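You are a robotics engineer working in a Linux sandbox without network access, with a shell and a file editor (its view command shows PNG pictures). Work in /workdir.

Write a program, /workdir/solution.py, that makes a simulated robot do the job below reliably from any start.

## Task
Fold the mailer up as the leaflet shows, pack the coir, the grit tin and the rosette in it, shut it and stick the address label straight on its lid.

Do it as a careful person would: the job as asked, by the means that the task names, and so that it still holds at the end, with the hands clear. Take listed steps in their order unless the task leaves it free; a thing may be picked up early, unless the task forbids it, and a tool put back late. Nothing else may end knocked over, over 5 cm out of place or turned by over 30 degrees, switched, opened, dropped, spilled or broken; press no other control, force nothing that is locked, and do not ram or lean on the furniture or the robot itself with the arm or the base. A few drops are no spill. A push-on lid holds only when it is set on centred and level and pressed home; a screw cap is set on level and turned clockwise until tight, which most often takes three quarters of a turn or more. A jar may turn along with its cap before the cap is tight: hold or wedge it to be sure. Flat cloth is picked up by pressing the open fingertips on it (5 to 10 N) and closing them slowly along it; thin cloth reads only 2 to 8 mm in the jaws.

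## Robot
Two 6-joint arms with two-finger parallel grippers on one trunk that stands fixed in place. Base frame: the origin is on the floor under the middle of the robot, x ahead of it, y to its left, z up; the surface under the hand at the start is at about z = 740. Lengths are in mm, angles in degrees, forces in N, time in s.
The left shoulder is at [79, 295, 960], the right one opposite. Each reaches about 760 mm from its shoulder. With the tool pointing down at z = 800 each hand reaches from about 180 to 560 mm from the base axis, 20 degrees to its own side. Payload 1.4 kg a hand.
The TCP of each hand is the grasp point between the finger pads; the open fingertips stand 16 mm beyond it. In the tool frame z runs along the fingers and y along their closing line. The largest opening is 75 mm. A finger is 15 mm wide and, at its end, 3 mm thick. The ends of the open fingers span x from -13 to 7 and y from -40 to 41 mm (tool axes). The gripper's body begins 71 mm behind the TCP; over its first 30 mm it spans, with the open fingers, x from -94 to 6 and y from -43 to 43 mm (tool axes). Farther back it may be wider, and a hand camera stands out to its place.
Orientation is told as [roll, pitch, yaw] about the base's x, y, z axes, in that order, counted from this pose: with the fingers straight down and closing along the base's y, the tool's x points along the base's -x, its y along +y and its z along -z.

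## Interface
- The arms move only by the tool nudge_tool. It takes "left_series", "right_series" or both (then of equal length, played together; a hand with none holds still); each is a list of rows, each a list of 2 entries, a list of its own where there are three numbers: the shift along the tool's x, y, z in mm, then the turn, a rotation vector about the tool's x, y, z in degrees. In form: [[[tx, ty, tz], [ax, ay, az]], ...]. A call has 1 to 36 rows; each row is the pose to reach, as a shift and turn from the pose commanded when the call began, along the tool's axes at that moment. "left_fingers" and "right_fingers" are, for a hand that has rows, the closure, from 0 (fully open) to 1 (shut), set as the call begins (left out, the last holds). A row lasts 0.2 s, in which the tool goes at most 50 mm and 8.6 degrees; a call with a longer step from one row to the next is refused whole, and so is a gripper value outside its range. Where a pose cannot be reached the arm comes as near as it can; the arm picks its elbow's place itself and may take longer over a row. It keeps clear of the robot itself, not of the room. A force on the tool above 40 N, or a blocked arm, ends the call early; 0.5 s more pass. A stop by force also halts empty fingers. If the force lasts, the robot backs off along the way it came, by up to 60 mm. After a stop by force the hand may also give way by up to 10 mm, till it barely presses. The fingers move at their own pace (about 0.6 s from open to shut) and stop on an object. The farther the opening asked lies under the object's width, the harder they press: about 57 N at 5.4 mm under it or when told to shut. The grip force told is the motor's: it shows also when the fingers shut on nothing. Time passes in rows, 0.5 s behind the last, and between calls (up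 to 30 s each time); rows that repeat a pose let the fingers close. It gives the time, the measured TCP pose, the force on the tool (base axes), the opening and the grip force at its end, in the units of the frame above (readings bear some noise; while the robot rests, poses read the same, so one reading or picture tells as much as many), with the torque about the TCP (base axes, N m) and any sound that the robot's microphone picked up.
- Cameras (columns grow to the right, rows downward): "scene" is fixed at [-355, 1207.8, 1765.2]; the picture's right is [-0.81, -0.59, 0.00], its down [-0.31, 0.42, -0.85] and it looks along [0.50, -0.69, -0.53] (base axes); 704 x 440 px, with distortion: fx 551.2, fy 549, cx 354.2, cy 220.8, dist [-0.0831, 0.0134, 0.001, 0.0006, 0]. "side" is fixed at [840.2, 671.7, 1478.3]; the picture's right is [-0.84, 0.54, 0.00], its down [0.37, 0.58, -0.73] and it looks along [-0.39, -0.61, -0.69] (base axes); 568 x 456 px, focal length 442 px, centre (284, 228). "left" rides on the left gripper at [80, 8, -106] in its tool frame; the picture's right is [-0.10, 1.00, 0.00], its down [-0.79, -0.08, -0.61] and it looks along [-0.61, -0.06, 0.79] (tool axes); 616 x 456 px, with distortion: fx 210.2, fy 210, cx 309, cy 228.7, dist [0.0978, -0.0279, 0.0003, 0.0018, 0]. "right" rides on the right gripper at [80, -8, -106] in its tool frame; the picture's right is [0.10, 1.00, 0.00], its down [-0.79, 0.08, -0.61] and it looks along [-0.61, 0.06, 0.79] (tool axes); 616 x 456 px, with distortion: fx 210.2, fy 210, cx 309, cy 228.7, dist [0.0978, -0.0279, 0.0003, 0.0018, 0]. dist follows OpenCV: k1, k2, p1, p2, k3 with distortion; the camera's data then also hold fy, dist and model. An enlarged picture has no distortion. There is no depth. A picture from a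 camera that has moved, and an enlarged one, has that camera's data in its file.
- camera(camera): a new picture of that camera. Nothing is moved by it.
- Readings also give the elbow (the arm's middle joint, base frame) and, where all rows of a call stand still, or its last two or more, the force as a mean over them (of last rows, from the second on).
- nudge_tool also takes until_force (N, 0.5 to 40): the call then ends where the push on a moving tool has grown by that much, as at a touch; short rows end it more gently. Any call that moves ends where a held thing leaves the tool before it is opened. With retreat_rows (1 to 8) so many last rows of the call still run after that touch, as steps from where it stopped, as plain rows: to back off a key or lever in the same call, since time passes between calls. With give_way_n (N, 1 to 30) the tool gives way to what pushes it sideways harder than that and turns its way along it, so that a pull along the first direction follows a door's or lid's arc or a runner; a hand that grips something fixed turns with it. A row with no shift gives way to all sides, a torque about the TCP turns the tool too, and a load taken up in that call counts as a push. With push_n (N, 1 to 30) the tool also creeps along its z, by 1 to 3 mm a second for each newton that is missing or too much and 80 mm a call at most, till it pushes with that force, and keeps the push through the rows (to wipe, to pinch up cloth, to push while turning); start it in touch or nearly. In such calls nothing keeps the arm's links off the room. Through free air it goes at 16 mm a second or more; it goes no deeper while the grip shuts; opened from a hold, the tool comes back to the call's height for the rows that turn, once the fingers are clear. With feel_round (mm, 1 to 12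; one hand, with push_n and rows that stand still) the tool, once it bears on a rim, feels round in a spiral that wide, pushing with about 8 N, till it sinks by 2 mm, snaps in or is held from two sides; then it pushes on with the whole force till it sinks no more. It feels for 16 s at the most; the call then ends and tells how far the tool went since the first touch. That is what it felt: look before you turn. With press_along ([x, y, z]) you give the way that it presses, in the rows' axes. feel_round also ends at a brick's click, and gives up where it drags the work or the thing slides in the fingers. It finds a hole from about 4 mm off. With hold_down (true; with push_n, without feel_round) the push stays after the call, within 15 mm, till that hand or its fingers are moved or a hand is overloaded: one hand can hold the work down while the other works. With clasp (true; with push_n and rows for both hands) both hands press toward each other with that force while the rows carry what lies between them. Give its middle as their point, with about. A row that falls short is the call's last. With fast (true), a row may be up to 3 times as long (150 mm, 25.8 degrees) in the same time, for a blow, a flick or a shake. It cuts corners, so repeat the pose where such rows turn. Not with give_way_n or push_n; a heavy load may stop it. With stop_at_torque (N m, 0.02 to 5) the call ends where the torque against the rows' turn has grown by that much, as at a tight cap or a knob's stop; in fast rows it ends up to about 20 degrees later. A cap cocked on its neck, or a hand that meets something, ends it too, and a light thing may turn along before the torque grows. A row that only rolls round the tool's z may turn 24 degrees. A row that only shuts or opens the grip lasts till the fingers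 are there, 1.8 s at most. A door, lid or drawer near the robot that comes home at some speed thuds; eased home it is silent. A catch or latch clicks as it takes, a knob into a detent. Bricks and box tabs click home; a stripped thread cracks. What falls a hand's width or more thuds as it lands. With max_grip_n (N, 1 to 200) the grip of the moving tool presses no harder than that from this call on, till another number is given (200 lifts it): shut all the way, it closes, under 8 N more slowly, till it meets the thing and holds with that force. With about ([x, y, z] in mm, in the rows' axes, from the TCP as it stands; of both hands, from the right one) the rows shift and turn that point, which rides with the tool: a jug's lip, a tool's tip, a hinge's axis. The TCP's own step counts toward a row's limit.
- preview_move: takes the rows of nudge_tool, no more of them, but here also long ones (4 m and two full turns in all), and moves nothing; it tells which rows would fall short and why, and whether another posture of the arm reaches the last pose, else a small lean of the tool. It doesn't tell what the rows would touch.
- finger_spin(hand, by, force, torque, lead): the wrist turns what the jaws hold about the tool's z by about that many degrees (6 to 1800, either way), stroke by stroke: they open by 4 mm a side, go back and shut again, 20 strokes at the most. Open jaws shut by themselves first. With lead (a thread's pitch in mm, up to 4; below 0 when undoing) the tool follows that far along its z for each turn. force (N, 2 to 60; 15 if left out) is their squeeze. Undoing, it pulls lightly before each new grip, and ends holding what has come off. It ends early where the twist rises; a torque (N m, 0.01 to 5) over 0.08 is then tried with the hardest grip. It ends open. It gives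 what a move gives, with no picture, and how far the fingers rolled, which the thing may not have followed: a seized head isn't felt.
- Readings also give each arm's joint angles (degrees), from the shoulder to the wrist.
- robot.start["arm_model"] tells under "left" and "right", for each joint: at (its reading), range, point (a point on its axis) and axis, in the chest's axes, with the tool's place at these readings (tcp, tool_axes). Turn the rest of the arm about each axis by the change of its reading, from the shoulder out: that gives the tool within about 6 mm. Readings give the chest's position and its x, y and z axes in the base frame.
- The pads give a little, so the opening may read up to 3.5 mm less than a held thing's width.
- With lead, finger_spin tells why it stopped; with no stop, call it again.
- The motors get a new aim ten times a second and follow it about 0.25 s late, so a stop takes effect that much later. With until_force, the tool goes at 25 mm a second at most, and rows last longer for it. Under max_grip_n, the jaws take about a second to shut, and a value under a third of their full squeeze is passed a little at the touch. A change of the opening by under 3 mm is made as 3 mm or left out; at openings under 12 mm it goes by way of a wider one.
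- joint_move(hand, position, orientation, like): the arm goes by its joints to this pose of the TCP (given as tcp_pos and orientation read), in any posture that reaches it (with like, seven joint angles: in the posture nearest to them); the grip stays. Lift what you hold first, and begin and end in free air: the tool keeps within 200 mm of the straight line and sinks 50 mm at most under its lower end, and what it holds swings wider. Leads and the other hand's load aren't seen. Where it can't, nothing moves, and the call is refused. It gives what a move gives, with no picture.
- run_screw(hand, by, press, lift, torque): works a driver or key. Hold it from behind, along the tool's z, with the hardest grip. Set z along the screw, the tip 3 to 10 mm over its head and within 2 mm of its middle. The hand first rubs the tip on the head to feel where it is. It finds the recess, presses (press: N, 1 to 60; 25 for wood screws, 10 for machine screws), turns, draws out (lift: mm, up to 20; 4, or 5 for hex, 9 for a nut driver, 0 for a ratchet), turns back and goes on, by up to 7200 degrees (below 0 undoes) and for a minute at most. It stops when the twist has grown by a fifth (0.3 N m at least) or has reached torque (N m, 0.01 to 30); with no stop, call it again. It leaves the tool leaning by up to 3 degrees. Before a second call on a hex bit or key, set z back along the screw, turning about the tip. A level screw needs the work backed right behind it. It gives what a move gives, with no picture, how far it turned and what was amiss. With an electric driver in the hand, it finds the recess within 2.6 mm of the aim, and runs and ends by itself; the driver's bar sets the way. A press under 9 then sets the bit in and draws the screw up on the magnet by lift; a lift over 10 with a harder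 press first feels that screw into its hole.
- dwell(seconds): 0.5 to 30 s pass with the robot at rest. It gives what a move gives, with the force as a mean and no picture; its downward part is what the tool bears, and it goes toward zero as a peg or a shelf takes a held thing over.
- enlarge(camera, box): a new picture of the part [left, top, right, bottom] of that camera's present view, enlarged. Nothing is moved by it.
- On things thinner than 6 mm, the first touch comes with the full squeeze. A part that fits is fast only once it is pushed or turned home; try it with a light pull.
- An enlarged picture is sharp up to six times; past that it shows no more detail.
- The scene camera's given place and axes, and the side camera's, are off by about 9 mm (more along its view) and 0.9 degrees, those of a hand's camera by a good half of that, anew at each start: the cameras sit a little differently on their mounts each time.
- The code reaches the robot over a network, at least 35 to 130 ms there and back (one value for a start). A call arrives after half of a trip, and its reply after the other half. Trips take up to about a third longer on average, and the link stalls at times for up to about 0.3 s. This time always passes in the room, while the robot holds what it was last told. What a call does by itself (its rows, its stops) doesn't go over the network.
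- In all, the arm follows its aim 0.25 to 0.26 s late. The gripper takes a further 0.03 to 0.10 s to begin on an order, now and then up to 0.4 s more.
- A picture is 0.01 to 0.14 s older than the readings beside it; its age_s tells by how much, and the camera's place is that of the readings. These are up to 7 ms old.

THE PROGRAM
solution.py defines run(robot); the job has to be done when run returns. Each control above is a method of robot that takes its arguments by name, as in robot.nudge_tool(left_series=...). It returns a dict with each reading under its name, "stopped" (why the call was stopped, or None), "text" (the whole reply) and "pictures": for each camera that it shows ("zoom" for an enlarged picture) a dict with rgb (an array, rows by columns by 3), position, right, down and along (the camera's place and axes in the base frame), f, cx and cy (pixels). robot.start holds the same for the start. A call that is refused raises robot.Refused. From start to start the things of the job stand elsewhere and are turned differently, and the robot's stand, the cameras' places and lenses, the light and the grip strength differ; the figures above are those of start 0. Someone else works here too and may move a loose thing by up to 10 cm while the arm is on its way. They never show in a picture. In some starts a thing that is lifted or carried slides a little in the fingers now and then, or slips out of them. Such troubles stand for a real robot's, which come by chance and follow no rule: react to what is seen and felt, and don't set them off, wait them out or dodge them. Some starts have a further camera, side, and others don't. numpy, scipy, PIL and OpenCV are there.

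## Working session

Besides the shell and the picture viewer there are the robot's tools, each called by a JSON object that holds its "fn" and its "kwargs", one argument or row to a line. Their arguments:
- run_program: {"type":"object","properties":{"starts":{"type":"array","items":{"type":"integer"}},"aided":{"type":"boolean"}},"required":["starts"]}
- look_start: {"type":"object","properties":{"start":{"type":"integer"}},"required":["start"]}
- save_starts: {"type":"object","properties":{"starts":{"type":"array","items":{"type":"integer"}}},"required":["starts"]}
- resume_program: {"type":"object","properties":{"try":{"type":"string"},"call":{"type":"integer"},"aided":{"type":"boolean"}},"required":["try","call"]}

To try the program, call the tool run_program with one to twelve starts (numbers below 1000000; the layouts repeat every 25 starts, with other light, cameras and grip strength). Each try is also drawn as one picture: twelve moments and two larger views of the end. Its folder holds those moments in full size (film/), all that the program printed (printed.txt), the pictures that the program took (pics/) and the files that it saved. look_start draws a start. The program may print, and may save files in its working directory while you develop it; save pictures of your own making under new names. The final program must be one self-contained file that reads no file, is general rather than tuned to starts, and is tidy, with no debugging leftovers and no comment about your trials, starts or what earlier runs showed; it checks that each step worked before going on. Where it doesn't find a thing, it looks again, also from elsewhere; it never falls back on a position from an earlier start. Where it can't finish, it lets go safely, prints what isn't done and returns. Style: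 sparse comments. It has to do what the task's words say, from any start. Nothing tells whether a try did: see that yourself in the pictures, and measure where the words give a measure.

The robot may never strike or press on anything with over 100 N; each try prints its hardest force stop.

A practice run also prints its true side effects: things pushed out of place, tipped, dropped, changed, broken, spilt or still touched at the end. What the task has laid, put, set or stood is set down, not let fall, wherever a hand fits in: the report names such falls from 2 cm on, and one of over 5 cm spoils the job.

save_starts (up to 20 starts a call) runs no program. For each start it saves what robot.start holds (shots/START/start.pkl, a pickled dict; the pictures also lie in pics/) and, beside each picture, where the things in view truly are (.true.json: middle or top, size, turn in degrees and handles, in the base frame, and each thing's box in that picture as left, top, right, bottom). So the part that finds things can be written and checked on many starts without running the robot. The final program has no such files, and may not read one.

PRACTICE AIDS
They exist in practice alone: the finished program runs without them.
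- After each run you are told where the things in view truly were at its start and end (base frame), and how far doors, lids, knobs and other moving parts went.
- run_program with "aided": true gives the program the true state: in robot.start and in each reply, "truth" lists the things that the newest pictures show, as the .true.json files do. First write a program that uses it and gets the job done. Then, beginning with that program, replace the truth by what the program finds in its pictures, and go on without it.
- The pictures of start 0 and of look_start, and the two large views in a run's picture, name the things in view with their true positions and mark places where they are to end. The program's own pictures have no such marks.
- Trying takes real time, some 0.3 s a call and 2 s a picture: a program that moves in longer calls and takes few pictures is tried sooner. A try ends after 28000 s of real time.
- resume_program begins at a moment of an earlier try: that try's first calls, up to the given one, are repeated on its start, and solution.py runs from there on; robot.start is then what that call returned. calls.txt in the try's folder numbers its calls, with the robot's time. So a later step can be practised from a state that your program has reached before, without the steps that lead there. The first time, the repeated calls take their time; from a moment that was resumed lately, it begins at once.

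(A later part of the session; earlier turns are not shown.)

```bash
cd /workdir && cat job_old.py && cat kin.py && cat see.py
```

```text
from eye import *
from dev import mark  #D
def watch(B,M,h,*names,**k): return lambda t,h=h: B.st(M,t,h,*names,**k)  #D
def side_watch(B,M,h): return watch(B,M,h,'outer','top','inner','front ear','back ear','front','back',side=h)  #D
def drag(B,M,T,a,b,z=0,pitch=0):
    "Two fingertips press on the card and slide it from M to T."
    A=rv((0,-pitch,0))@DOWN; P=lambda F,h,up: (F.o+F.axes(h)@(a,b,z+up)-A@TIP,A)
    B.travel({h:P(M,h,70) for h in SG},{L:0,R:0}); B.go({h:P(M,h,14) for h in SG},rest=1)
    for h in SG: B.feel(h)
    goal={h:B.pose(h)[0]+P(T,h,0)[0]-P(M,h,0)[0] for h in SG}
    for _ in range(3):
        d={h:(goal[h]-B.pose(h)[0])*(1,1,0) for h in SG}; far=max(map(norm,d.values())); n=int(far/12)+1
        if far<5: break
        B.shift({h:[d[h]*min(1,i/n) for i in range(1,n+2)] for h in SG},push_n=6,along=-UP); B.st(T,'drag',L)
    B.sync(L,R); B.shift({h:[UP*z for z in (4,15,40,70,70)] for h in SG}); B.sync(L,R); B.st(T,'up',L)
def ear_pose(M,h,end,angle,r,wall,z,off,cam,ahead,out,force):
    "end is -1 for a front ear and 1 for a back ear."
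    n=vec(-end*cd(angle),-sd(angle),0); p=vec(end*(64+z*cd(wall)/sd(wall)-r*sd(angle)),100+r*cd(angle),z)-n*off
    return lead(h,M(h,p,lean(ahead,out),cam,vec(4,0,16)),M.axes(h)@n*force)
def back_ear(B,M,h,start=-35,wall=84):
    s=watch(B,M,h,'back ear','back','front',at=vec(4,0,16))
    def P(angle,r=45,off=4,force=2,z=36):
        grip=[np.interp(angle,[-55,0,30,60,90,120,150],v) for v in ([240,240,228,212,202,200,200],[5,-10,-20,-27,-28,-31,-35],[34,34,32,30,22,20,20])]
        return ear_pose(M,h,1,angle,r,wall,z,off,*grip,force)
    B.go({h:[P(0,110,0,0,120),P(start,92,26,0,50),P(start,90,26,0),P(start,40,24,0)]},{h:0},rest=1); s('behind')
    for w in [[(start,36),(0,34)],[(30,34),(60,35)],[(90,36),(120,38)],[(140,40),(160,42)],[(176,44,4,5)]]:
        B.go({h:[P(*v) for v in w]},step=8,rest=1)
    s('in')
    B.go({h:[P(140,44,4,0),P(110,44,4,0),P(100,40,4,0,60),P(100,40,4,0,95)]},step=15,rest=1); s('off')
def front_ear(B,M,h,wall=80):
    s=watch(B,M,h,'front ear','front','back',at=vec(4,0,16))
    P=lambda angle,r=45,off=4,force=2,z=36: ear_pose(M,h,-1,angle,r,wall,z,off,208,-6+max(0,angle)/25,8+max(0,angle)/12,force)
    B.go({h:[P(0,52,24,0,100),P(0,50,24,0)]},{h:0},rest=1); s('behind')
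    for w in [[(20,42),(45,42),(70,42)],[(90,42),(120,42)],[(140,44),(165,44)],[(176,44,4,5)]]:
        B.go({h:[P(*v) for v in w]},step=8,rest=1)
    s('in')
    B.go({h:[P(140,44,4,0),P(110,44,4,0),P(100,40,4,0,60),P(100,40,4,0,95)]},step=15,rest=1); s('off')
def side_pose(M,h,b,z,out,w=0,force=(0,0),finger=-1,ahead=-29,a=-12):
    "finger is -1 for the inner finger and 1 for the outer one."
    up=unit(vec(np.tan(np.radians(ahead)),sd(out),cd(out)))
    return lead(h,M(h,(a,b,z),up,pad=vec(0,finger*cd(out),-finger*sd(out))*(w/2+1e-3)),M.axes(h)@vec(0,*force),TIP)
def raise_side(B,M,h,tilt=15):
    s=side_watch(B,M,h); S=lambda *a,**k: side_pose(M,h,*a,**k)
    o=OTHER[h]; p,T=B.cmd[o]; pivot=p+T@TIP
    def tilted(angle): Q=rv(M.R@(SG[h]*angle,0,0)); return pivot+Q@(p-pivot),Q@T
    def P(angle,outer,out,r=60,off=3,force=3):
        a=angle+outer; hinge=vec(-100+203*cd(angle),203*sd(angle))
        return S(*hinge+r*vec(cd(a),sd(a))+off*vec(sd(a),-cd(a)),out,force=force*vec(-sd(a),cd(a)))
    B.go({h:S(245,190,30)},{h:0}); B.go({o:tilted(tilt)},turn=3,rest=1); s('tilted')
    B.go({h:[S(270,130,50),S(262,80,58)]},rest=1); s('near')
    B.go({h:P(tilt,0,62,60,10,0)},step=12,rest=1); s('under')
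    for v in [(tilt,20,56),(tilt*.6,40,52),(0,62,48),(0,88,45)]:
        B.go({h:P(*v),o:tilted(v[0])},step=8,turn=3,rest=1); s(v[1])
def roll(B,M,h):
    s=side_watch(B,M,h); S=lambda *a,**k: side_pose(M,h,*a,**k)
    B.go({h:S(110,105,42,0,(-3,0))},step=8,rest=1); s('up')
    B.go({h:S(104,110,42,75,(-3,0))},{h:75},step=8,rest=1); s('open')
    B.go({h:S(72,102,45,75,(-3,-2))},step=8,rest=1); s('over')
    B.go({h:S(54,72,45,75,(0,-4))},step=8,rest=1); s('down')
    for w,out,z in [(60,34,22),(52,18,15),(46,0,9),(32,0,9),(20,0,10),(0,0,10)]:
        B.insist({h:S(106,z,out,max(w,10),(0,0),1)},{h:w},rest=2); s(w)
    B.jaws(h,36); s('open')
    B.zoom('scene',M.o+(0,-60,40),90,'s3')
def tow(B,h,M,T):
    "Slides the box, held by a wall, from M to T."
    p,A=B.cmd[h]; Q=T.R@M.R.T
    B.go({h:(T.o+Q@(p-M.o),Q@A)},step=15,turn=4,rest=2); B.st(T,'towed',h,'front','back')
def hold_ears(B,M,h,a=2):
    s=side_watch(B,M,h); S=lambda b,z,a=a: side_pose(M,h,b,z,0,ahead=-34,a=a)
    B.go({h:[S(170,100,-10),S(106,90,-8),S(106,40),S(106,13)]},{h:46},rest=1); B.settle(h); s('over')
    B.go({h:S(100,13)},{h:20},rest=1); B.settle(h); B.jaws(h,0); s('shut')
def seat(B,M,h):
    s=side_watch(B,M,h); S=lambda *a,**k: side_pose(M,h,*a,**k)
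    B.go({h:[S(100,60,0),S(100,92,0)]}); B.go({h:S(99.5,84,0,a=5)},{h:0},rest=2); B.settle(h); s('over')
    B.hold(h,22); s('pressed'); B.unhold(h,20*UP); s('off')
def hold_side(B,M,h):
    s=side_watch(B,M,h); S=lambda b,z: side_pose(M,h,b,z,0,ahead=-30,a=0)
    B.go({h:[S(100,95),S(100,30)]},{h:36},rest=1); B.settle(h); B.jaws(h,0); s('held')
def let_go(B,M,h):
    B.jaws(h,40); B.shift({h:[UP*z for z in (10,30,50,70,90,110)]})

def grasp(place,side,tilt):
    "A hand that closes across `side` and leans toward it, with its fingertips at `place`."
    T=axes(-UP*cd(tilt)-side*sd(tilt),side)
    return place-T@vec(3,0,16),T
def pack(B,M,name,width,land,b,tilt):
    t=B.th[name]; c=B.X(t['centre']); c[2]=t['foot_top_z'][0]+5
    sides=[rv(UP*(t['yaw']+k))[:,0] for k in ((0,180) if name=='coir' else range(0,360,15))]
    side=max(sides,key=lambda v:ik(L,*grasp(c,v,tilt))[1]); G=grasp(c,side,tilt); print(name,ik(L,*G))
    B.go({L:[lifted(B.cmd[L],max(0,900-B.cmd[L][0][2])),lifted(G,120),lifted(G,60)]},{L:min(75,width+22)},step=40,rest=1); B.pic(L,'g'+name[0])
    B.go({L:G},step=15,rest=1); B.settle(L); B.jaws(L,0,rows=6,max_grip_n=12); print(B.width(L),B.last['left_grasp_force'])
    P=lambda b,z: grasp(M.o+M.R@(-2,b,z),M.R[:,1],tilt)
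    B.go({L:[lifted(G,20),lifted(G,95),P(land,105)]},step=30,rest=1); B.settle(L); print(B.width(L)); B.pic(L,'h'+name[0])
    B.go({L:[P(land,30),P(land,10),P(b,9)]},step=12,rest=1); B.st(M,'down',L,'lid')
    B.jaws(L,B.width(L)+10,max_grip_n=200); B.go({L:[P(b+10*sd(tilt),25),P(b+30*sd(tilt),110)]},step=20)
    print(name,M.local(L,B.X(B.th[name]['centre'])),B.th[name]['tilt']); B.st(M,'up',L,'lid')
def lid_watch(B,M,h): return watch(B,M,h,'lid','tuck','left wing','right wing')  #D
def hold_front(B,M,h,b=60):
    P=lambda z,a=-62.5: M(h,(a,b,z),lean(0,15),0)
    B.travel({h:P(120,-75)},{h:30}); B.go({h:[P(85),P(42)]},rest=1); B.settle(h); B.jaws(h,0); lid_watch(B,M,h)('held')
def leave_front(B,M,h):
    B.jaws(h,30); B.shift({h:[M.axes(h)@(-z/8,z/3,z) for z in (10,30,50,80,110)]}); B.travel({h:M(h,(-60,230,170),lean(-10,10),-30)})
def on_lid(lid,u,v=0):
    "A point u along the lid from its hinge and v off its inner face."
    return vec(64-u*sd(lid)-v*cd(lid),0,70+u*cd(lid)-v*sd(lid))
def fold_wing(B,M,h,lid):
    s=lid_watch(B,M,h)
    def P(angle,r=48,off=5,force=3):
        n=on_lid(lid,0,cd(angle))-on_lid(lid,0)-vec(0,sd(angle),0)
        return lead(h,M(h,on_lid(lid,66,r*sd(angle))+(0,93+r*cd(angle),0)-n*off,slant(40,np.interp(angle,[0,60,165],[0,-5,-45])),(0,0,-1)),M.axes(h)@n*force,TIP)
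    B.travel({h:P(0,110,25,0)},{h:0}); B.go({h:P(0,46,25,0)},rest=1); s('behind')
    for w in [(0,25,50),(75,100),(120,140),(155,),(168,)]:
        B.go({h:[P(v) for v in w]},step=10,rest=1); s(w[-1])
    B.go({h:[P(v,48,5,0) for v in (140,110,80,60)]+[P(50,48,30,0),P(40,100,30,0)]},step=20,rest=1); s('off')
def fold_tuck(B,M,h,lid):
    s=lid_watch(B,M,h)
    def P(angle,r=30,down=0):
        w=vec(-sd(angle),0,cd(angle)); inc=np.interp(angle,[20,80],[38,25])
        return M(h,on_lid(lid,125)+(0,25+(r-30)*.8,-down)+w*r,w*cd(inc)+(0,sd(inc),0),0)
    B.travel({h:P(5,95)},{h:50}); B.go({h:P(5)},rest=1); B.jaws(h,0); s('shut')
    for w in [(25,30,6),(50,30,10),(70,30,12),(84,30,12),(45,30,0)]:
        B.go({h:P(*w)},step=12,turn=5,rest=1); s(w[0])
    B.jaws(h,30); B.go({h:P(45,95)},rest=1); s('off')
def shut(B,M,h,lid,tuck):
    s=lid_watch(B,M,h); o=OTHER[h]
    def P(lid,tuck,w,tilt,r=42,off=2):
        a=lid+tuck; p=on_lid(lid,125)+r*vec(-sd(a),0,cd(a))+off*vec(cd(a),0,sd(a))
        return M(h,p+(0,10,0),lean(-tilt,8),0,pad=vec(-cd(tilt),0,-sd(tilt))*w/2)
    start=P(lid,tuck,75,25,42,18)
    B.travel({h:lifted(start,45)},{h:75}); B.go({h:start},rest=1); s('behind')
    for v in [(lid+2,55,75,24),(6,75,75,22),(14,95,75,20),(26,105,75,18),(36,110,75,15)]:
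        B.go({h:P(*v)},step=8,rest=1); s(v[:2])
    for v in [(37,115,60,13),(38,122,48,12),(38,130,38,13)]:
        B.insist({h:P(*v)},{h:v[2]},step=8,rest=2); s(v[:2])
    for lid in (48,58,66,72):
        B.insist({h:P(lid,130,38,lid-25)},step=8,rest=1); s(lid)
    B.zoom('scene',M.o+(0,0,80),100,'s1')
    Q=lambda lid,off: M(o,on_lid(lid,55,-off)+(0,45,0),lean(-3,25),0)
    B.travel({o:Q(72,70)},{o:0}); B.go({o:Q(72,0)},step=10,rest=1); s('held',o)
    p,T=B.cmd[h]; B.insist({h:(p-T[:,2]*50,T)},step=8,rest=1); s('out')
    for lid in (80,86,92):
        B.go({o:Q(lid,-3)},step=5,rest=1); s(lid,o)
    B.hold(o,15); s('pressed',o); B.zoom('scene',M.o+(0,0,80),100,'s2'); B.unhold(o,70*UP); s('free',o)
    B.call('dwell',seconds=10); s('later',o); B.zoom('scene',M.o+(0,0,80),100,'s3')
def label_pose(F,grip,tilt,z,back=0,a=0):
    "The right hand on the label's free end, which is bent up by tilt; z is the height of the bend."
    slew,side=grip; end=vec(-cd(tilt),0,sd(tilt)); up=end*cd(slew)+(0,sd(slew),0)
    return F(R,vec(a-15.3,0,z)+end*15+up*back,up,np.cross((sd(tilt),0,cd(tilt)),up)*side)
def margin(h,*poses): return min(ik(h,*pose)[1] for pose in poses)
def label_watch(B,F):  #D
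    def s(tag,h=R):  #D
        t=B.th['address label']; f=B.th['label feeder']; n=F.R.T@B.pose(R)[1][:,1]; T=B.truth()  #D
        print(tag,F.local(R,B.tip(h)).round(),'th %.1f'%np.degrees(np.arctan(n[0]/n[2])),'F',B.force(h).round(),'w%.1f'%B.width(h),'label',F.local(R,B.X(t['centre'])).round(),t['yaw'],t['tilt'],t['foot_top_z'],'address label' in B.fresh,f['centre'][:2],'M',F.local(R,T.o)[:2],B.th['mailer']['yaw'])  #D
    return s  #D
def peel(B,F):
    s=label_watch(B,F); way=[(25,73,24),(12,75),(9,85,12,0)]
    def room(grip): return min(10,margin(R,*[label_pose(F,grip,*v) for v in way]))-abs(grip[0])/6
    grips=sorted([(slew,side) for slew in range(-55,56,5) for side in (1,-1)],key=room)[::-1]
    grip=next((g for g in grips[:14] if all(B.reaches(R,label_pose(F,g,*v)) for v in way)),grips[0]); P=lambda *v: label_pose(F,grip,*v); print(grip,room(grip))
    B.travel({R:P(35,110,30)},{R:30}); B.travel({R:P(*way[0])}); B.settle(R); s('near')
    B.go({R:[P(22,74),P(*way[1])]},step=10,rest=1); B.settle(R); s('in')
    B.jaws(R,14); B.jaws(R,0,rows=4); s('shut')
    mark(B,'pinched')
    for v in [(11,77,5),(10,80,10),(9,85,14),(9,95,16),(12,110,16)]:
        B.go({R:P(*v)},step=10,rest=2); s(v)
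        if B.force(R)[2]<-13: raise Failed('stuck')
    B.travel({R:P(35,150,0,-8)}); s('up')
    return grip
def stick(B,M,grip):
    s=label_watch(B,M); low=max(2,.9*(abs(grip[0])-25))
    P=lambda z,back=0: label_pose(M,grip,36,70+z,back,61.3-np.sqrt(61.3**2-min(z,36)**2))
    B.travel({R:P(65)}); B.settle(R); s('over')
    for z in np.linspace(36,low,4):
        B.go({R:P(z)},step=4,rest=2); s(z)
    B.zoom('scene',M.o+UP*70,50,'a20')
    Q=lambda a,b,z: M(L,(a,b,z),lean(5,20),0)
    B.travel({L:Q(32,10,110)},{L:0}); B.go({L:Q(32,5,78)},rest=1); B.hold(L,12); s('held',L); B.zoom('scene',M.o+UP*70,50,'a50')
    B.jaws(R,12); s('open')
    for back in (5,10,15,22,40):
        B.go({R:P(low,back)},step=5,rest=1); s(back)
    B.zoom('scene',M.o+UP*70,50,'a60')
    B.unhold(L); s('free',L); B.zoom('scene',M.o+UP*70,50,'a70')
import numpy as np, cv2
from scipy.spatial.transform import Rotation
from scipy.optimize import least_squares
from scipy.ndimage import gaussian_filter1d
L,R='left','right'
SG={L:1,R:-1}
OTHER={L:R,R:L}
TABLE=740.
def vec(*v): return np.array(v,float)
def norm(v,axis=None): return np.linalg.norm(v,axis=axis)
def unit(v): return np.asarray(v,float)/norm(v)
def sd(a): return np.sin(np.radians(a))
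def cd(a): return np.cos(np.radians(a))
def rv(v): return cv2.Rodrigues(np.radians(vec(*v)))[0]
def logR(Q): return np.degrees(Rotation.from_matrix(Q).as_rotvec())
UP=vec(0,0,1)
DOWN=np.diag([-1.,1,-1])
TIP=vec(1,0,16)
EDGE=vec(7,0,16)
LIMITS=vec((-148,173),(-88,118),(2,175),(-88,88),(2,178),(-118,118))
STIFFNESS=vec(280,400,400,25,15,10)
def fk(h,q):
    "Points and axes of the six joints, then the TCP, and the tool's axes."
    y=300*SG[h]
    P=vec((60,y,919),(80,y,960),(80,y,1224),(325,y,1284),(325,y,1210),(325,y,1174.7),(281,y,1043.7))
    A=vec((0,0,-SG[h]),(0,1,0),(0,1,0),(0,1,0),(SG[h],0,0),(0,0,SG[h])); T=DOWN
    for i,angle in enumerate(q-vec(0,0,90,90,90,0)):
        Q=rv(A[i]*angle); P[i+1:]=P[i]+(P[i+1:]-P[i])@Q.T; A[i+1:]=A[i+1:]@Q.T; T=Q@T
    return P,A,T
def ik(h,p,T):
    "Joint angles for a pose, and the margin that is left to the limits."
    W=p+T@(-44,0,-166.3)-(60,300*SG[h],960); az=np.degrees(np.arctan2(W[1],W[0])); Q=rv((0,0,-az)); W=Q@W; T=Q@T
    pitch=np.degrees(np.arctan2(-T[0,2],-T[2,2])); side=np.degrees(np.arcsin(np.clip(T[1,2],-1,1)))
    x,z=W[0]-20+74*sd(pitch),W[2]+74*cd(pitch); upper,fore,far=264,np.hypot(245,60),np.hypot(x,z)
    bend=np.degrees(np.arccos(np.clip((far**2-upper**2-fore**2)/(2*upper*fore),-1,1)))
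    q2=np.degrees(np.arctan2(x,z)-np.arctan2(fore*sd(bend),upper+fore*cd(bend))); q3=bend+13.76
    Q=(rv((0,pitch,0))@rv((side,0,0))).T@T@DOWN
    q=vec(-SG[h]*az,q2,q3,180+pitch-q2-q3,90+SG[h]*side,SG[h]*np.degrees(np.arctan2(Q[1,0],Q[0,0])))
    return q,min((q-LIMITS[:,0]).min(),(LIMITS[:,1]-q).min(),(upper+fore-far)/2)
def axes(z,x):
    z=unit(z); x=unit(x-z*(x@z))
    return np.stack([x,np.cross(z,x),z],1)
# An arm's errors: joint offsets, shift and turn of its foot, shift and turn of its camera.
SPREAD=np.repeat([1.,2.5,4,.6,7,.5],3)
def true_pose(h,q,err):
    P,A,T=fk(h,q); sag=np.zeros(6)
    sag[3:5]=.0045*np.cross(A[3:5],P[6]+T@(-35,0,-95)-P[3:5])@-UP
    P,A,T=fk(h,q+err[:6]+sag); Q=rv(err[9:12])
    return P[1]+err[6:9]+Q@(P[6]-P[1]),Q@T
def read_pose(h,pose,err):
    "What the readings show when the tool truly is at this pose."
    p,T=pose
    for _ in range(2):
        q=ik(h,p,T)[0]; P,A,T0=fk(h,q); p1,T1=true_pose(h,q,err); p,T=pose[0]+P[6]-p1,T0@T1.T@pose[1]
    return p,T
from kin import *
class Cam:
    def __init__(s,p):
        s.rgb=p['rgb']; s.o=vec(*p['position'])
        s.R=Rotation.from_matrix(np.stack([p['right'],p['down'],p['along']],1)).as_matrix()
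        s.f=vec(p['f'],p.get('fy',p['f'])); s.c=vec(p['cx'],p['cy']); s.dist=vec(*p.get('dist',[0]*5))
        I=np.log(s.rgb.astype(np.float32)+12); s.tone=I.mean(2); s.warm=I[...,0]-I[...,2]
        grey=(cv2.blur(s.warm,(3,3))<.2)&(s.tone<4.8)
        s.arm=cv2.dilate(cv2.morphologyEx(grey.astype(np.uint8),cv2.MORPH_OPEN,np.ones((7,7))),np.ones((9,9)))
        s.img=np.dstack([s.tone,1.6*cv2.GaussianBlur(s.warm,(0,0),.7),s.arm.astype(np.float32)])
    def px(s,X):
        d=(X-s.o)@s.R; z=np.maximum(d[...,2],1); x,y=np.clip(d[...,0]/z,-1.9,1.9),np.clip(d[...,1]/z,-1.9,1.9)
        k1,k2,p1,p2,k3=s.dist; r=np.minimum(x*x+y*y,3.2); g=1+k1*r+k2*r*r+k3*r**3
        return np.stack([x*g+2*p1*x*y+p2*(r+2*x*x),y*g+p1*(r+2*y*y)+2*p2*x*y],-1)*s.f+s.c
    def ray(s,uv):
        K=np.array([[s.f[0],0,s.c[0]],[0,s.f[1],s.c[1]],[0,0,1]])
        n=cv2.undistortPointsIter(np.array(uv,float).reshape(-1,1,2),K,s.dist,None,None,(3,40,1e-8))[:,0]
        return (np.c_[n,np.ones(len(n))]@s.R.T).reshape(*np.shape(uv)[:-1],3)
    def on(s,uv,z): r=s.ray(uv); return s.o+r*(z-s.o[2])/r[...,2:]
    def at(s,uv,img=None):
        m=uv.reshape(len(uv),-1,2).astype(np.float32); img=s.img if img is None else img
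        v=cv2.remap(img,m[...,0],m[...,1],cv2.INTER_LINEAR,borderValue=(0,0,1) if img is s.img else 0)
        return v.reshape(*uv.shape[:-1],*img.shape[2:])
def mirrored(P): return P+[(a,-b) for a,b in P[::-1]]
# name: parent, a point of the hinge, its axis, the flat outline
PARTS={'base':(None,(0,0),(0,1,0),mirrored([(-64,103),(64,103)])),
 'front':('base',(-64,0),(0,1,0),mirrored([(-133.5,100),(-64,100)])),
 'back':('base',(64,0),(0,-1,0),mirrored([(64,100),(133,100)])),
 'lid':('back',(133,0),(0,-1,0),mirrored([(133,93),(258,93)])),
 'tuck':('lid',(258,0),(0,-1,0),mirrored([(258,87),(298,87),(309,84),(317,76),(320,65)]))}
for g,k in ((1,'left'),(-1,'right')):
    for n,(parent,b,P) in {
        'front ear':('front',100,[(-67,100),(-67,157),(-71,161),(-116,161),(-128.5,136),(-131,100)]),
        'back ear':('back',100,[(67,100),(67,157),(71,161),(116,161),(128.5,136),(131,100)]),
        'wing':('lid',93,[(135,93),(136,100),(144,117),(161,137),(188,154),(230,154),(251,93)]),
        'outer':('base',103,[(-66,103),(-66,173),(66,173),(66,103)]),
        'top':(k+' outer',172,[(-63,172),(-63,179),(63,179),(63,172)]),
        'inner':(k+' top',179,[(-62,179),(-58.5,246),(58.5,246),(62,179)])}.items():
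        PARTS[k+' '+n]=(parent,(0,g*b),(g,0,0),[(a,g*v) for a,v in P])
NAMES=list(PARTS)
def chain(n): return [n]+chain(PARTS[n][0]) if n else []
MOVES=np.array([[m in chain(n) for m in NAMES] for n in NAMES])
CUT,CREASE,SLOT=0,1,2
def edgelets():
    E=[]
    def add(i,u,v,kind,out):
        n=max(1,round(np.linalg.norm(v-u)/13))
        E.extend(np.r_[i,kind,u+(v-u)*(j+.5)/n,0,(v-u)/n,0,out,0] for j in range(n))
    def along(n,u,v): return all(abs(np.cross(np.r_[w-PARTS[n][1],0],PARTS[n][2])[2])<1.5 for w in (u,v))
    for i,n in enumerate(NAMES):
        P=np.array(PARTS[n][3],float)
        for u,v in zip(P,np.roll(P,-1,0)):
            out=unit([u[1]-v[1],v[0]-u[0]]); out*=np.sign(out@(u-P.mean(0)))
            if i and along(n,u,v): add(i,u,v,CREASE,out)
            elif np.linalg.norm(u-v)>7.5 and not any(PARTS[m][0]==n and along(m,u,v) for m in NAMES): add(i,u,v,CUT,out)
    for a in (-34,34):
        for b in (-96.7,96.7):
            add(0,vec(a-12,b),vec(a+12,b),SLOT,vec(0,1))
            for e in (-1,1): add(0,vec(a+13.2*e,b-1.2),vec(a+13.2*e,b+1.2),CUT,vec(-e,0))
    E=np.array(E)
    return E[:,0].astype(int),E[:,1].astype(int),E[:,2:5],E[:,5:8],E[:,8:]
PANEL,KIND,MID,SPAN,OUT=edgelets()
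def sides(P):
    P=np.array(P,float); N=(np.roll(P,-1,0)-P)[:,::-1]*(1,-1); N/=np.linalg.norm(N,axis=1)[:,None]
    N*=np.sign(((P-P.mean(0))*N).sum(1))[:,None]
    return N,(N*P).sum(1)
SIDES=[sides(PARTS[n][3]) for n in NAMES]
class Mailer:
    def __init__(s,o,R,A={}): s.o=vec(*o); s.R=np.array(R); s.A={n:A.get(n,0.) for n in NAMES}
    def copy(s): return Mailer(s.o,s.R,s.A)
    def panels(s):
        P={}
        for n,(parent,p,axis,_) in PARTS.items():
            Rp,tp=P[parent] if parent else (s.R,s.o+1.5*s.R[:,2]); Q=rv(vec(*axis)*s.A[n]); p=vec(*p,0)
            P[n]=Rp@Q,tp+Rp@(p-Q@p)
        return np.array([v[0] for v in P.values()]),np.array([v[1] for v in P.values()])
    def edges(s,eye):
        "middles and spans of the edge pieces, on the faces that are turned to the eye"
        Q,t=s.panels(); Qe=Q[PANEL]; turn=lambda V:np.einsum('nij,nj->ni',Qe,V)
        X=turn(MID)+t[PANEL]; N=Qe[:,:,2]
        return X+1.5*N*np.sign(((eye-X)*N).sum(1))[:,None],turn(SPAN)
    def hidden(s,eye,X,slack=5):
        out=np.zeros(len(X),bool); far=np.linalg.norm(X-eye,axis=1)
        for Q,t,(N,c) in zip(*s.panels(),SIDES):
            e=(eye-t)@Q; x=(X-t)@Q; k=e[2]/(e[2]-x[:,2]+1e-9); hit=e[:2]+(x[:,:2]-e[:2])*k[:,None]
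            out|=(k>0)&((1-k)*far>slack)&(abs(x[:,2])>1.6)&((hit@N.T-c).max(1)<1.5)
        return out
def smooth(P,sigma,order=0):
    return gaussian_filter1d(P,sigma,1,order=order,mode='nearest')
def profiles(cam,box,reach):
    "for each visible edge piece, how much the picture looks like it at each distance across it"
    X,T=box.edges(cam.o); U=cam.px(X[:,None]+T[:,None]*np.linspace(-.4,.4,7)[:,None]); u=U[:,3]; t=U[:,6]-U[:,0]
    size=np.linalg.norm(t,axis=1); n=t[:,::-1]*(1,-1)/(size[:,None]+1e-9); H,W=cam.tone.shape
    ok=~box.hidden(cam.o,X)&(abs(u-(W/2,H/2))<(W/2-4,H/2-4)).all(1)&((X-cam.o)@cam.R[:,2]>30)&(size>.5)
    i=np.flatnonzero(ok); d=np.arange(-reach,reach+.1,.5)
    if not len(i): return i,u[i],n[i],d,np.zeros((0,len(d))),0
    P=cam.at(U[i,None]+n[i,None,None]*d[:,None,None]).mean(2)
    step=2*np.linalg.norm(smooth(P[...,:2],1.6,1),axis=2)
    scale=np.linalg.norm(cam.px(X[i]+box.panels()[0][PANEL[i]].transpose(0,2,1)[:,0]*OUT[i,:1]+box.panels()[0][PANEL[i]].transpose(0,2,1)[:,1]*OUT[i,1:2])-u[i],axis=1)
    widths=np.array([2.5,4,6,9]); pick=abs(np.log(widths/(4.5*scale[:,None]+1e-3))).argmin(1)
    valley=np.stack([w*w*smooth(P[...,0],w,2) for w in widths])[pick,np.arange(len(i))]
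    flat=(KIND[i]==SLOT)|(KIND[i]==CREASE)&(abs(np.array(list(box.A.values())))[PANEL[i]]<15)
    g=np.where(flat[:,None],np.maximum(valley,0)/np.where(KIND[i]==SLOT,.12,.02)[:,None],step/.05)
    peak=(g>=np.roll(g,1,1))&(g>np.roll(g,-1,1))&(smooth(P[...,2],2)<.02)
    apart=u[i,None]-u[i]; across=abs((apart*n[i]).sum(2)); along=abs((apart*t[i]).sum(2))/size[i]
    piled=((across<2.5)&(along<.3*(size[i]+size[i,None]))&(abs(n[i]@n[i].T)>.9)).sum(1)
    return i,u[i],n[i],d,peak*g*g/(1+g*g)*(np.minimum(1,.3+size[i]/8)/piled)[:,None],((cam.at(u[i,None])[:,0,2]<.1)/piled).sum()
def twists(box,X,i):
    "motion of points of the panels for a unit of each of the mailer's parameters"
    Q,t=box.panels(); J=np.zeros((len(X),3,5+len(NAMES))); J[:,:,:3]=np.eye(3)
    for k in range(3): J[:,:,3+k]=np.cross(np.eye(3)[k],X-box.o)*np.pi/180
    for k,n in enumerate(NAMES[1:],1):
        J[:,:,5+k]=np.cross(Q[k]@PARTS[n][2],X-t[k]-Q[k]@(*PARTS[n][1],0))*np.pi/180*MOVES[PANEL[i],k][:,None]
    return J
def grad(cam,X,n): return np.stack([((cam.px(X+e*.1)-cam.px(X))*n).sum(1)*10 for e in np.eye(3)],1)
def fit(cam,box,B,sigmas=(6,4,2.5,1.5,1,.8),z=None):
    """Moves the mailer onto the picture's edges. The columns of B are the changes of
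    (x, y, z, turn about x, y, z, hinge angles) that one standard deviation allows."""
    z=np.zeros(B.shape[1]) if z is None else z; now=moved(box,B@z)
    for sigma in sigmas:
        i,u,n,d,g,count=profiles(cam,now,int(2.5*sigma+8))
        if len(i)<8: return box,0.,0
        X=now.edges(cam.o)[0][i]; J=np.einsum('ni,nij->nj',grad(cam,X,n),twists(now,X,i))@B; z0=z
        for _ in range(6):
            w=g*np.exp(-.5*((d-(J@(z-z0))[:,None])/sigma)**2); total=w.sum(1)
            aim=(w@d)/(total+1e-9)+J@z0; k=total/(total+.3)/max(sigma,1.5)**2
            z=np.linalg.solve(J.T*k@J+np.eye(len(z)),J.T*k@aim)
        now=moved(box,B@z)
    good=(g*np.exp(-.5*((d-(J@(z-z0))[:,None])/sigma)**2)).max(1)
    now.info=J.T*k@J; now.good=(i,good); now.z=z; now.res=aim-J@z; now.u=u
    return now,good.sum()-z@z/4,count
def moved(box,v): return Mailer(box.o+v[:3],rv(v[3:6])@box.R,{n:box.A[n]+a for n,a in zip(NAMES,np.r_[0,v[6:]])})
def about(box,point,shift,turn):
    "parameter changes for shifts and for turns about a point"
    B=np.zeros((5+len(NAMES),6)); B[:3,:3]=np.eye(3)*shift; B[3:6,3:]=np.eye(3)*turn
    B[:3,3:]=np.cross(np.eye(3),box.o-point).T*np.radians(turn)
    return B
def likeness(cam,box):
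    i,u,n,d,g,count=profiles(cam,box,6)
    return (g*np.exp(-d*d/4)).max(1,initial=0).sum()-.15*count
def follow(cam,box,shift=8,tilt=0,**loose):
    """The mailer as a picture shows it, from a guess that may be off by the given spreads.
    Also gives the share of edges found and the spread that is left to each angle."""
    hinges=[loose.get(n.replace(' ','_'),1.5) for n in NAMES[1:]]; rigid=about(box,box.o,1,1)*(shift,shift,2*tilt,tilt,tilt,shift/2.5)
    B=np.c_[about(box,cam.o,1,.3),rigid,np.eye(5+len(NAMES))[:,6:]*hinges]; e=np.eye(B.shape[1])
    def worth(z): return likeness(cam,moved(box,B@z))-z@z/4
    def refine(z,sigmas):
        now=fit(cam,box,B,sigmas,z)[0]
        return getattr(now,'z',z)
    starts=[0*e[0]]+[g*e[k] for k in (6,7,9,10,11) for g in (-1.3,1.3) if norm(B[:,k])>2]
    z=max((refine(z,(6,3.5,2,1.2)) for z in starts),key=worth)
    for _ in range(2):
        for k,spread in enumerate(hinges,12):
            if spread>4:
                best=max((z+e[k]*(v-z[k]) for v in np.arange(-2.6,2.7,max(3/spread,.09))),key=worth)
                if abs(best[k]-z[k])*spread>2: z=max(z,refine(best,(2,1.2)),key=worth)
        z=max(z,refine(z,(4,2.5,1.5,1)),key=worth)
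    now,score,count=fit(cam,box,B,(1,.8),z)
    if not count: return box,0,None
    doubt=np.sqrt(np.diag(B[:,6:]@np.linalg.inv(now.info+e)[6:,6:]@B[:,6:].T))
    found=moved(box,B[:,6:]@now.z[6:]); found.good=now.good  #D
    return found,score/(count+20),doubt
def draw(cam,box,scale=1):
    im=cv2.resize(cam.rgb,None,fx=scale,fy=scale,interpolation=cv2.INTER_CUBIC); X,T=box.edges(cam.o); ok=~box.hidden(cam.o,X)&((X-cam.o)@cam.R[:,2]>30)
    good=dict(zip(*box.good)) if hasattr(box,'good') else {}
    for j in np.flatnonzero(ok):
        a,b=(cam.px(X[j]+np.outer([-.25,.25],T[j]))+.5)*scale-.5
        cv2.line(im,tuple((a*16).astype(int)),tuple((b*16).astype(int)),(0,255,0) if good.get(j,0)>.3 else (255,0,255),1,cv2.LINE_AA,4)
    return im
def fingertips(cam,guess):
    "where the dark fingers end in a hand's picture, near the guessed pixels"
    out=[]; k=4
    for u in np.round(guess).astype(int):
        crop=cam.rgb[u[1]-30:u[1]+45,u[0]-40:u[0]+40].astype(np.float32)
        red=cv2.resize(cv2.GaussianBlur(crop[...,0],(0,0),.6),None,fx=k,fy=k,interpolation=cv2.INTER_CUBIC)
        level=(np.percentile(red[-60:],8)+np.median(red[:160]))/2
        for _ in range(2):
            dark=cv2.morphologyEx((red<level).astype(np.uint8),cv2.MORPH_OPEN,np.ones((7,7)))
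            n,label=cv2.connectedComponents(dark); low=label[-1][label[-1]>0]
            if not len(low): return None
            ys,xs=np.nonzero(label==np.bincount(low).argmax()); y=ys.min(); x=xs[ys<y+3*k].mean()
            if y<4*k or not 8*k<x<72*k: return None
            level=(np.percentile(red[y+5*k:y+20*k,int(x)-3*k:int(x)+3*k],15)+np.median(red[y-4*k:y+4*k,int(x)-8*k:int(x)+8*k]))/2
        out.append(u+(-40,-30)+(vec(x,y-.5)+.5)/k-.5)
    return np.array(out)
def overhead(cam,z,x,y,step,img=None):
    "The picture laid on the level plane at z; rows run along x and columns along y."
    X,Y=np.meshgrid(np.arange(*x,step),np.arange(*y,step),indexing='ij'); P=np.dstack([X,Y,X*0+z])
    return cam.at(np.where(((P-cam.o)@cam.R[:,2]>20)[...,None],cam.px(P),-9),img)
def blank_guesses(cam,count=3):
    "Places at which the outline of the flat blank parts greyer card from warmer wood."
    V=cv2.resize(overhead(cam,TABLE+3,(0,900),(-500,600),2.),None,fx=.5,fy=.5,interpolation=cv2.INTER_AREA)
    G=np.dstack(np.gradient(cv2.GaussianBlur(V[...,1],(0,0),1.2))); G*=(cv2.dilate(V[...,2],np.ones((3,3)))<.1)[...,None]/(norm(G,2)[...,None]+.03)
    G=cv2.GaussianBlur(G.astype(np.float32),(0,0),1); found=[]; cut=(KIND==CUT)&(PANEL>0)
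    for yaw in range(-48,49,3):
        Q=rv((0,0,yaw))[:2,:2]; K=np.zeros((171,171,2),np.float32); i=np.round(MID[cut,:2]@Q.T/4).astype(int)+85
        np.add.at(K,(i[:,0],i[:,1]),OUT[cut,:2]@Q.T)
        S=sum(cv2.filter2D(G[...,c],-1,K[...,c],borderType=cv2.BORDER_CONSTANT) for c in (0,1))[50:145,70:190]
        r,c=np.unravel_index(S.argmax(),S.shape); found.append((S.max(),201+4*r,-219+4*c,yaw))
    best=[]
    for f in sorted(found)[::-1]:
        if all(norm(vec(*f[1:])-b[1:])>12 for b in best): best.append(f)
    return [Mailer((x,y,TABLE),rv((0,0,yaw))) for _,x,y,yaw in best[:count]]
```

```bash
cd /workdir && cat hits.py t9.py dry.py t11.py lg solution.py; ls runs | tail -14; grep -n "==" runs/144_start13/log.txt
```

```text
"python3 hits.py func,func [lid=-22 ...]: clearances of the hand from the card in a dry run"
from dry import *
import model
from scipy.spatial import ConvexHull
_G={}
def grid(n):
    if n not in _G:
        P=np.array(PARTS[n][3],np.float32); lo,hi=P.min(0),P.max(0)
        G=[(a,b) for a in np.arange(lo[0],hi[0],5) for b in np.arange(lo[1],hi[1],5) if cv2.pointPolygonTest(P,(float(a),float(b)),False)>0]
        for u,v in zip(P,np.roll(P,1,0)): G+=list(np.linspace(u,v,int(norm(u-v)/3)+2))
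        _G[n]=np.c_[np.array(G),np.zeros(len(G))]
    return _G[n]
_H={}
def gaps(h,pose,w,box,names):
    w=round(w/5)*5
    if w not in _H: _H[w]={k:ConvexHull(P).equations for k,P in model.pieces(w).items()}
    Q,t=box.panels(); p,T=pose; out={}; S=model.balls(h,pose)[:17]
    for n in names:
        i=NAMES.index(n); W=grid(n)@Q[i].T+t[i]; X=(W-p)@T
        for k,E in _H[w].items(): out[n,k[:3]]=min(out.get((n,k[:3]),99),(X@E[:,:3].T+E[:,3]).max(1).min()-1.5)
        out[n,'ARM']=(np.linalg.norm(W[:,None]-S[:,:3],axis=-1)-S[:,3]+6).min()
    return out
def hits(rows,funcs,over={},lim=7,skip=(),every=2):
    res={}
    for tag,h,pose,w,box in rows[::every]:
        if tag.split(':')[0] not in funcs: continue
        box=box.copy(); box.A.update(over)
        for k,v in gaps(h,pose,w,box,[n for n in NAMES if not any(s in n for s in skip)]).items():
            if v<res.setdefault(tag,{}).get(k,(lim,))[0]: res[tag][k]=v,B0(box,h,pose)
    for tag,d in res.items():
        if d: print(tag,'; '.join('%s/%s %.0f @%s'%(dev.short(n),k,v,at) for (n,k),(v,at) in d.items()))
def B0(box,h,pose): return '%.0f,%.0f,%.0f'%tuple((box.R*(1,SG[h],1)).T@(pose[0]+pose[1]@TIP-box.o))
if __name__=='__main__':
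    B=dry(L,(40,0)); kv=dict(a.split('=') for a in sys.argv[2:]); skip=kv.pop('skip','none').split(',')
    hits(B.rows,sys.argv[1].split(','),{k.replace('_',' '):float(v) for k,v in kv.items()},skip=skip)
from dry import *
import t1,dev,time,sys
spots=[]; real=job.spot
f=lambda M:'%.0f,%.0f,%.0f'%(*M.o[:2],M.yaw)
for n in (map(int,sys.argv[1:]) if sys.argv[1:] else range(25)):
    th=t1.things(n); m=th['mailer']; t=time.time()
    B=Fake(Mailer((*m['centre'][:2],740),rv(UP*(m['yaw']+90))),L); B.things=dev.true_things(th); out=[]
    for st in STAGES[1:]: st(B); out.append(f(B.place))
    print(n,B.first[0],' '.join(o for i,o in enumerate(out) if i==0 or o!=out[i-1]),'|',worst(B,2))
"dry run of stages: IK margins by line for given places"
import sys, job, eye, bot, dev, t1, collections
from job import *
class Fake(Bot):
    def __init__(s,box,first):
        s.err={h:np.zeros(18) for h in SG}; s.cmd={h:parked(h) for h in SG}; s.pressed={}; s.stop=None; s.box=box; s.first=first; s.rows=[]; s.w={L:0,R:0}
        s.last={L+'_moment':[-9,0,0],R+'_moment':[9,0,0]}
    def pose(s,h): return s.cmd[h]
    def force(s,h): return vec(0,0,30)
    def width(s,h): return 70
    def feel(s,h,force=8): s.cmd[h]=lifted(s.cmd[h],-8)
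    def reaches(s,h,pose): return True
    def send(s,rows,jaws=None,**k):
        f=sys._getframe(1)
        while not f.f_code.co_filename.endswith('job.py'): f=f.f_back
        s.w.update(jaws or {})
        for h,w in rows.items(): s.cmd[h]=w[-1]; s.rows+=[('%s:%d%s'%(f.f_code.co_name,f.f_lineno,h[0].upper()),h,p,s.w[h],s.box.copy()) for p in w]
        return True
def nolook(B,h,*a,**k): return B.place
job.look=eye.look=nolook
def costed(M): M.cost=0; return M
def dry(first,place,stages=None,things=None):
    if things is None: job.spot=lambda B,x,*a,**k:costed(Frame(x,*place))
    B=Fake(Mailer((380,place[0],740),rv(UP*place[1])),first); B.things=things
    for f in stages or STAGES[1:]: f(B)
    return B
def worst(B,lim=4):
    W={}
    for tag,h,p,w,box in B.rows:
        q,m=ik(h,*p); j=np.minimum(q-LIMITS[:,0],LIMITS[:,1]-q)
        if m<W.get(tag,(lim,))[0]: W[tag]=m,'J%d'%(j.argmin()+1) if j.min()<=m+1e-6 else 'far'
    return ' '.join('%s %.0f%s'%(t,*v) for t,v in W.items())
if __name__=='__main__':
    for first,y,yaw in [(R,0,0),(R,50,0),(R,110,0),(R,80,-10),(R,80,10),(R,-50,0)]:
        print(first,y,yaw,worst(dry(first,(y,yaw))))
from hits import *
import itertools
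np.set_printoptions(precision=0,suppress=True)
M0=Frame(385,0,0)
places=[Frame(385,y,yaw) for y,yaw in [(-90,-4),(-40,0),(40,0),(100,0)]]
def pose(M,angle,r,gap,cam,ahead,out,z=36):
    n=vec(-cd(angle),-sd(angle),0); p=vec(64-r*sd(angle),100+r*cd(angle),z)-n*gap
    return M(L,p,lean(ahead,out),cam,vec(4,0,16))
def score(angle,r,gap,g,tell=False):
    m=[margin(L,pose(M,angle,r,gap,*g)) for M in places]
    P=pose(M0,angle,r,gap,*g); c=99; who=None
    if min(m)>-8 or tell:
      for lid,wing in [(-25,0),(-25,12),(-12,10)]:
        box=Mailer(M0.o,M0.R,{'back':88,'lid':lid,'left wing':wing,'left back ear':angle,'front':88})
        G=gaps(L,P,0,box,['left wing','lid']+(['left back ear'] if lid==-12 else []))
        for k,v in G.items():
            if k[0]=='left back ear': v+=9 if k[1] in('tip','fin') else 0
            if v<c: c,who=v,k
    return (min(c,min(m)*1.5+2,16),c,who,np.array(m)) if tell else min(c,min(m)*1.5+2,16)
old=lambda a:[np.interp(a,[-55,0,30,60,90,120,150],v) for v in ([240,240,228,212,202,200,200],[5,-10,-20,-27,-28,-31,-35],[34,34,32,30,22,20,20])]
rng=np.random.default_rng(0); prev=None
for angle,r,gap in [(150,43,4),(120,39,4),(90,36,4),(60,35,4),(30,34,4),(0,34,4),(-23,34,4),(-46,34,4),(-46,40,22),(-46,85,22)]:
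    g=np.array(old(angle)) if prev is None else prev.copy(); base=g.copy()
    f=lambda g: score(angle,r,gap,g)-.06*norm((g-base)*(.5,1,1))
    best=f(g)
    for it in range(140):
        c=g+rng.normal(size=3)*(12,6,6)*(1.5 if it<60 else .5); v=f(c)
        if v>best: best,g=v,c
    prev=g; print(angle,r,gap,g,score(angle,r,gap,g,True),'old %.0f'%score(angle,r,gap,old(angle)),flush=True)
#!/bin/bash
d=$(ls -d /workdir/runs/* | tail -1); [ -n "$1" ] && d=$(ls -d /workdir/runs/$1_*)
cat $d/log.txt | cut -c1-260; grep -A12 Traceback $d/printed.txt | tail -8; tail -1 $d/calls.txt
import sys; sys.path.insert(0,'/workdir')
from dev import *
from job import *
def run(robot): play(robot,STAGES,'first_side')
131_start13
132_start15
133_start13
134_start13
135_start15
136_start15
137_start15
138_start15
139_start15
140_start13
141_start13
142_start13
143_start13
144_start13
1:== crease_back /113 t=186
17:== raise_front /128 t=216
34:== first_ears /144 t=247
75:== second_ears /184 t=339
93:== first_side /201 t=379
```

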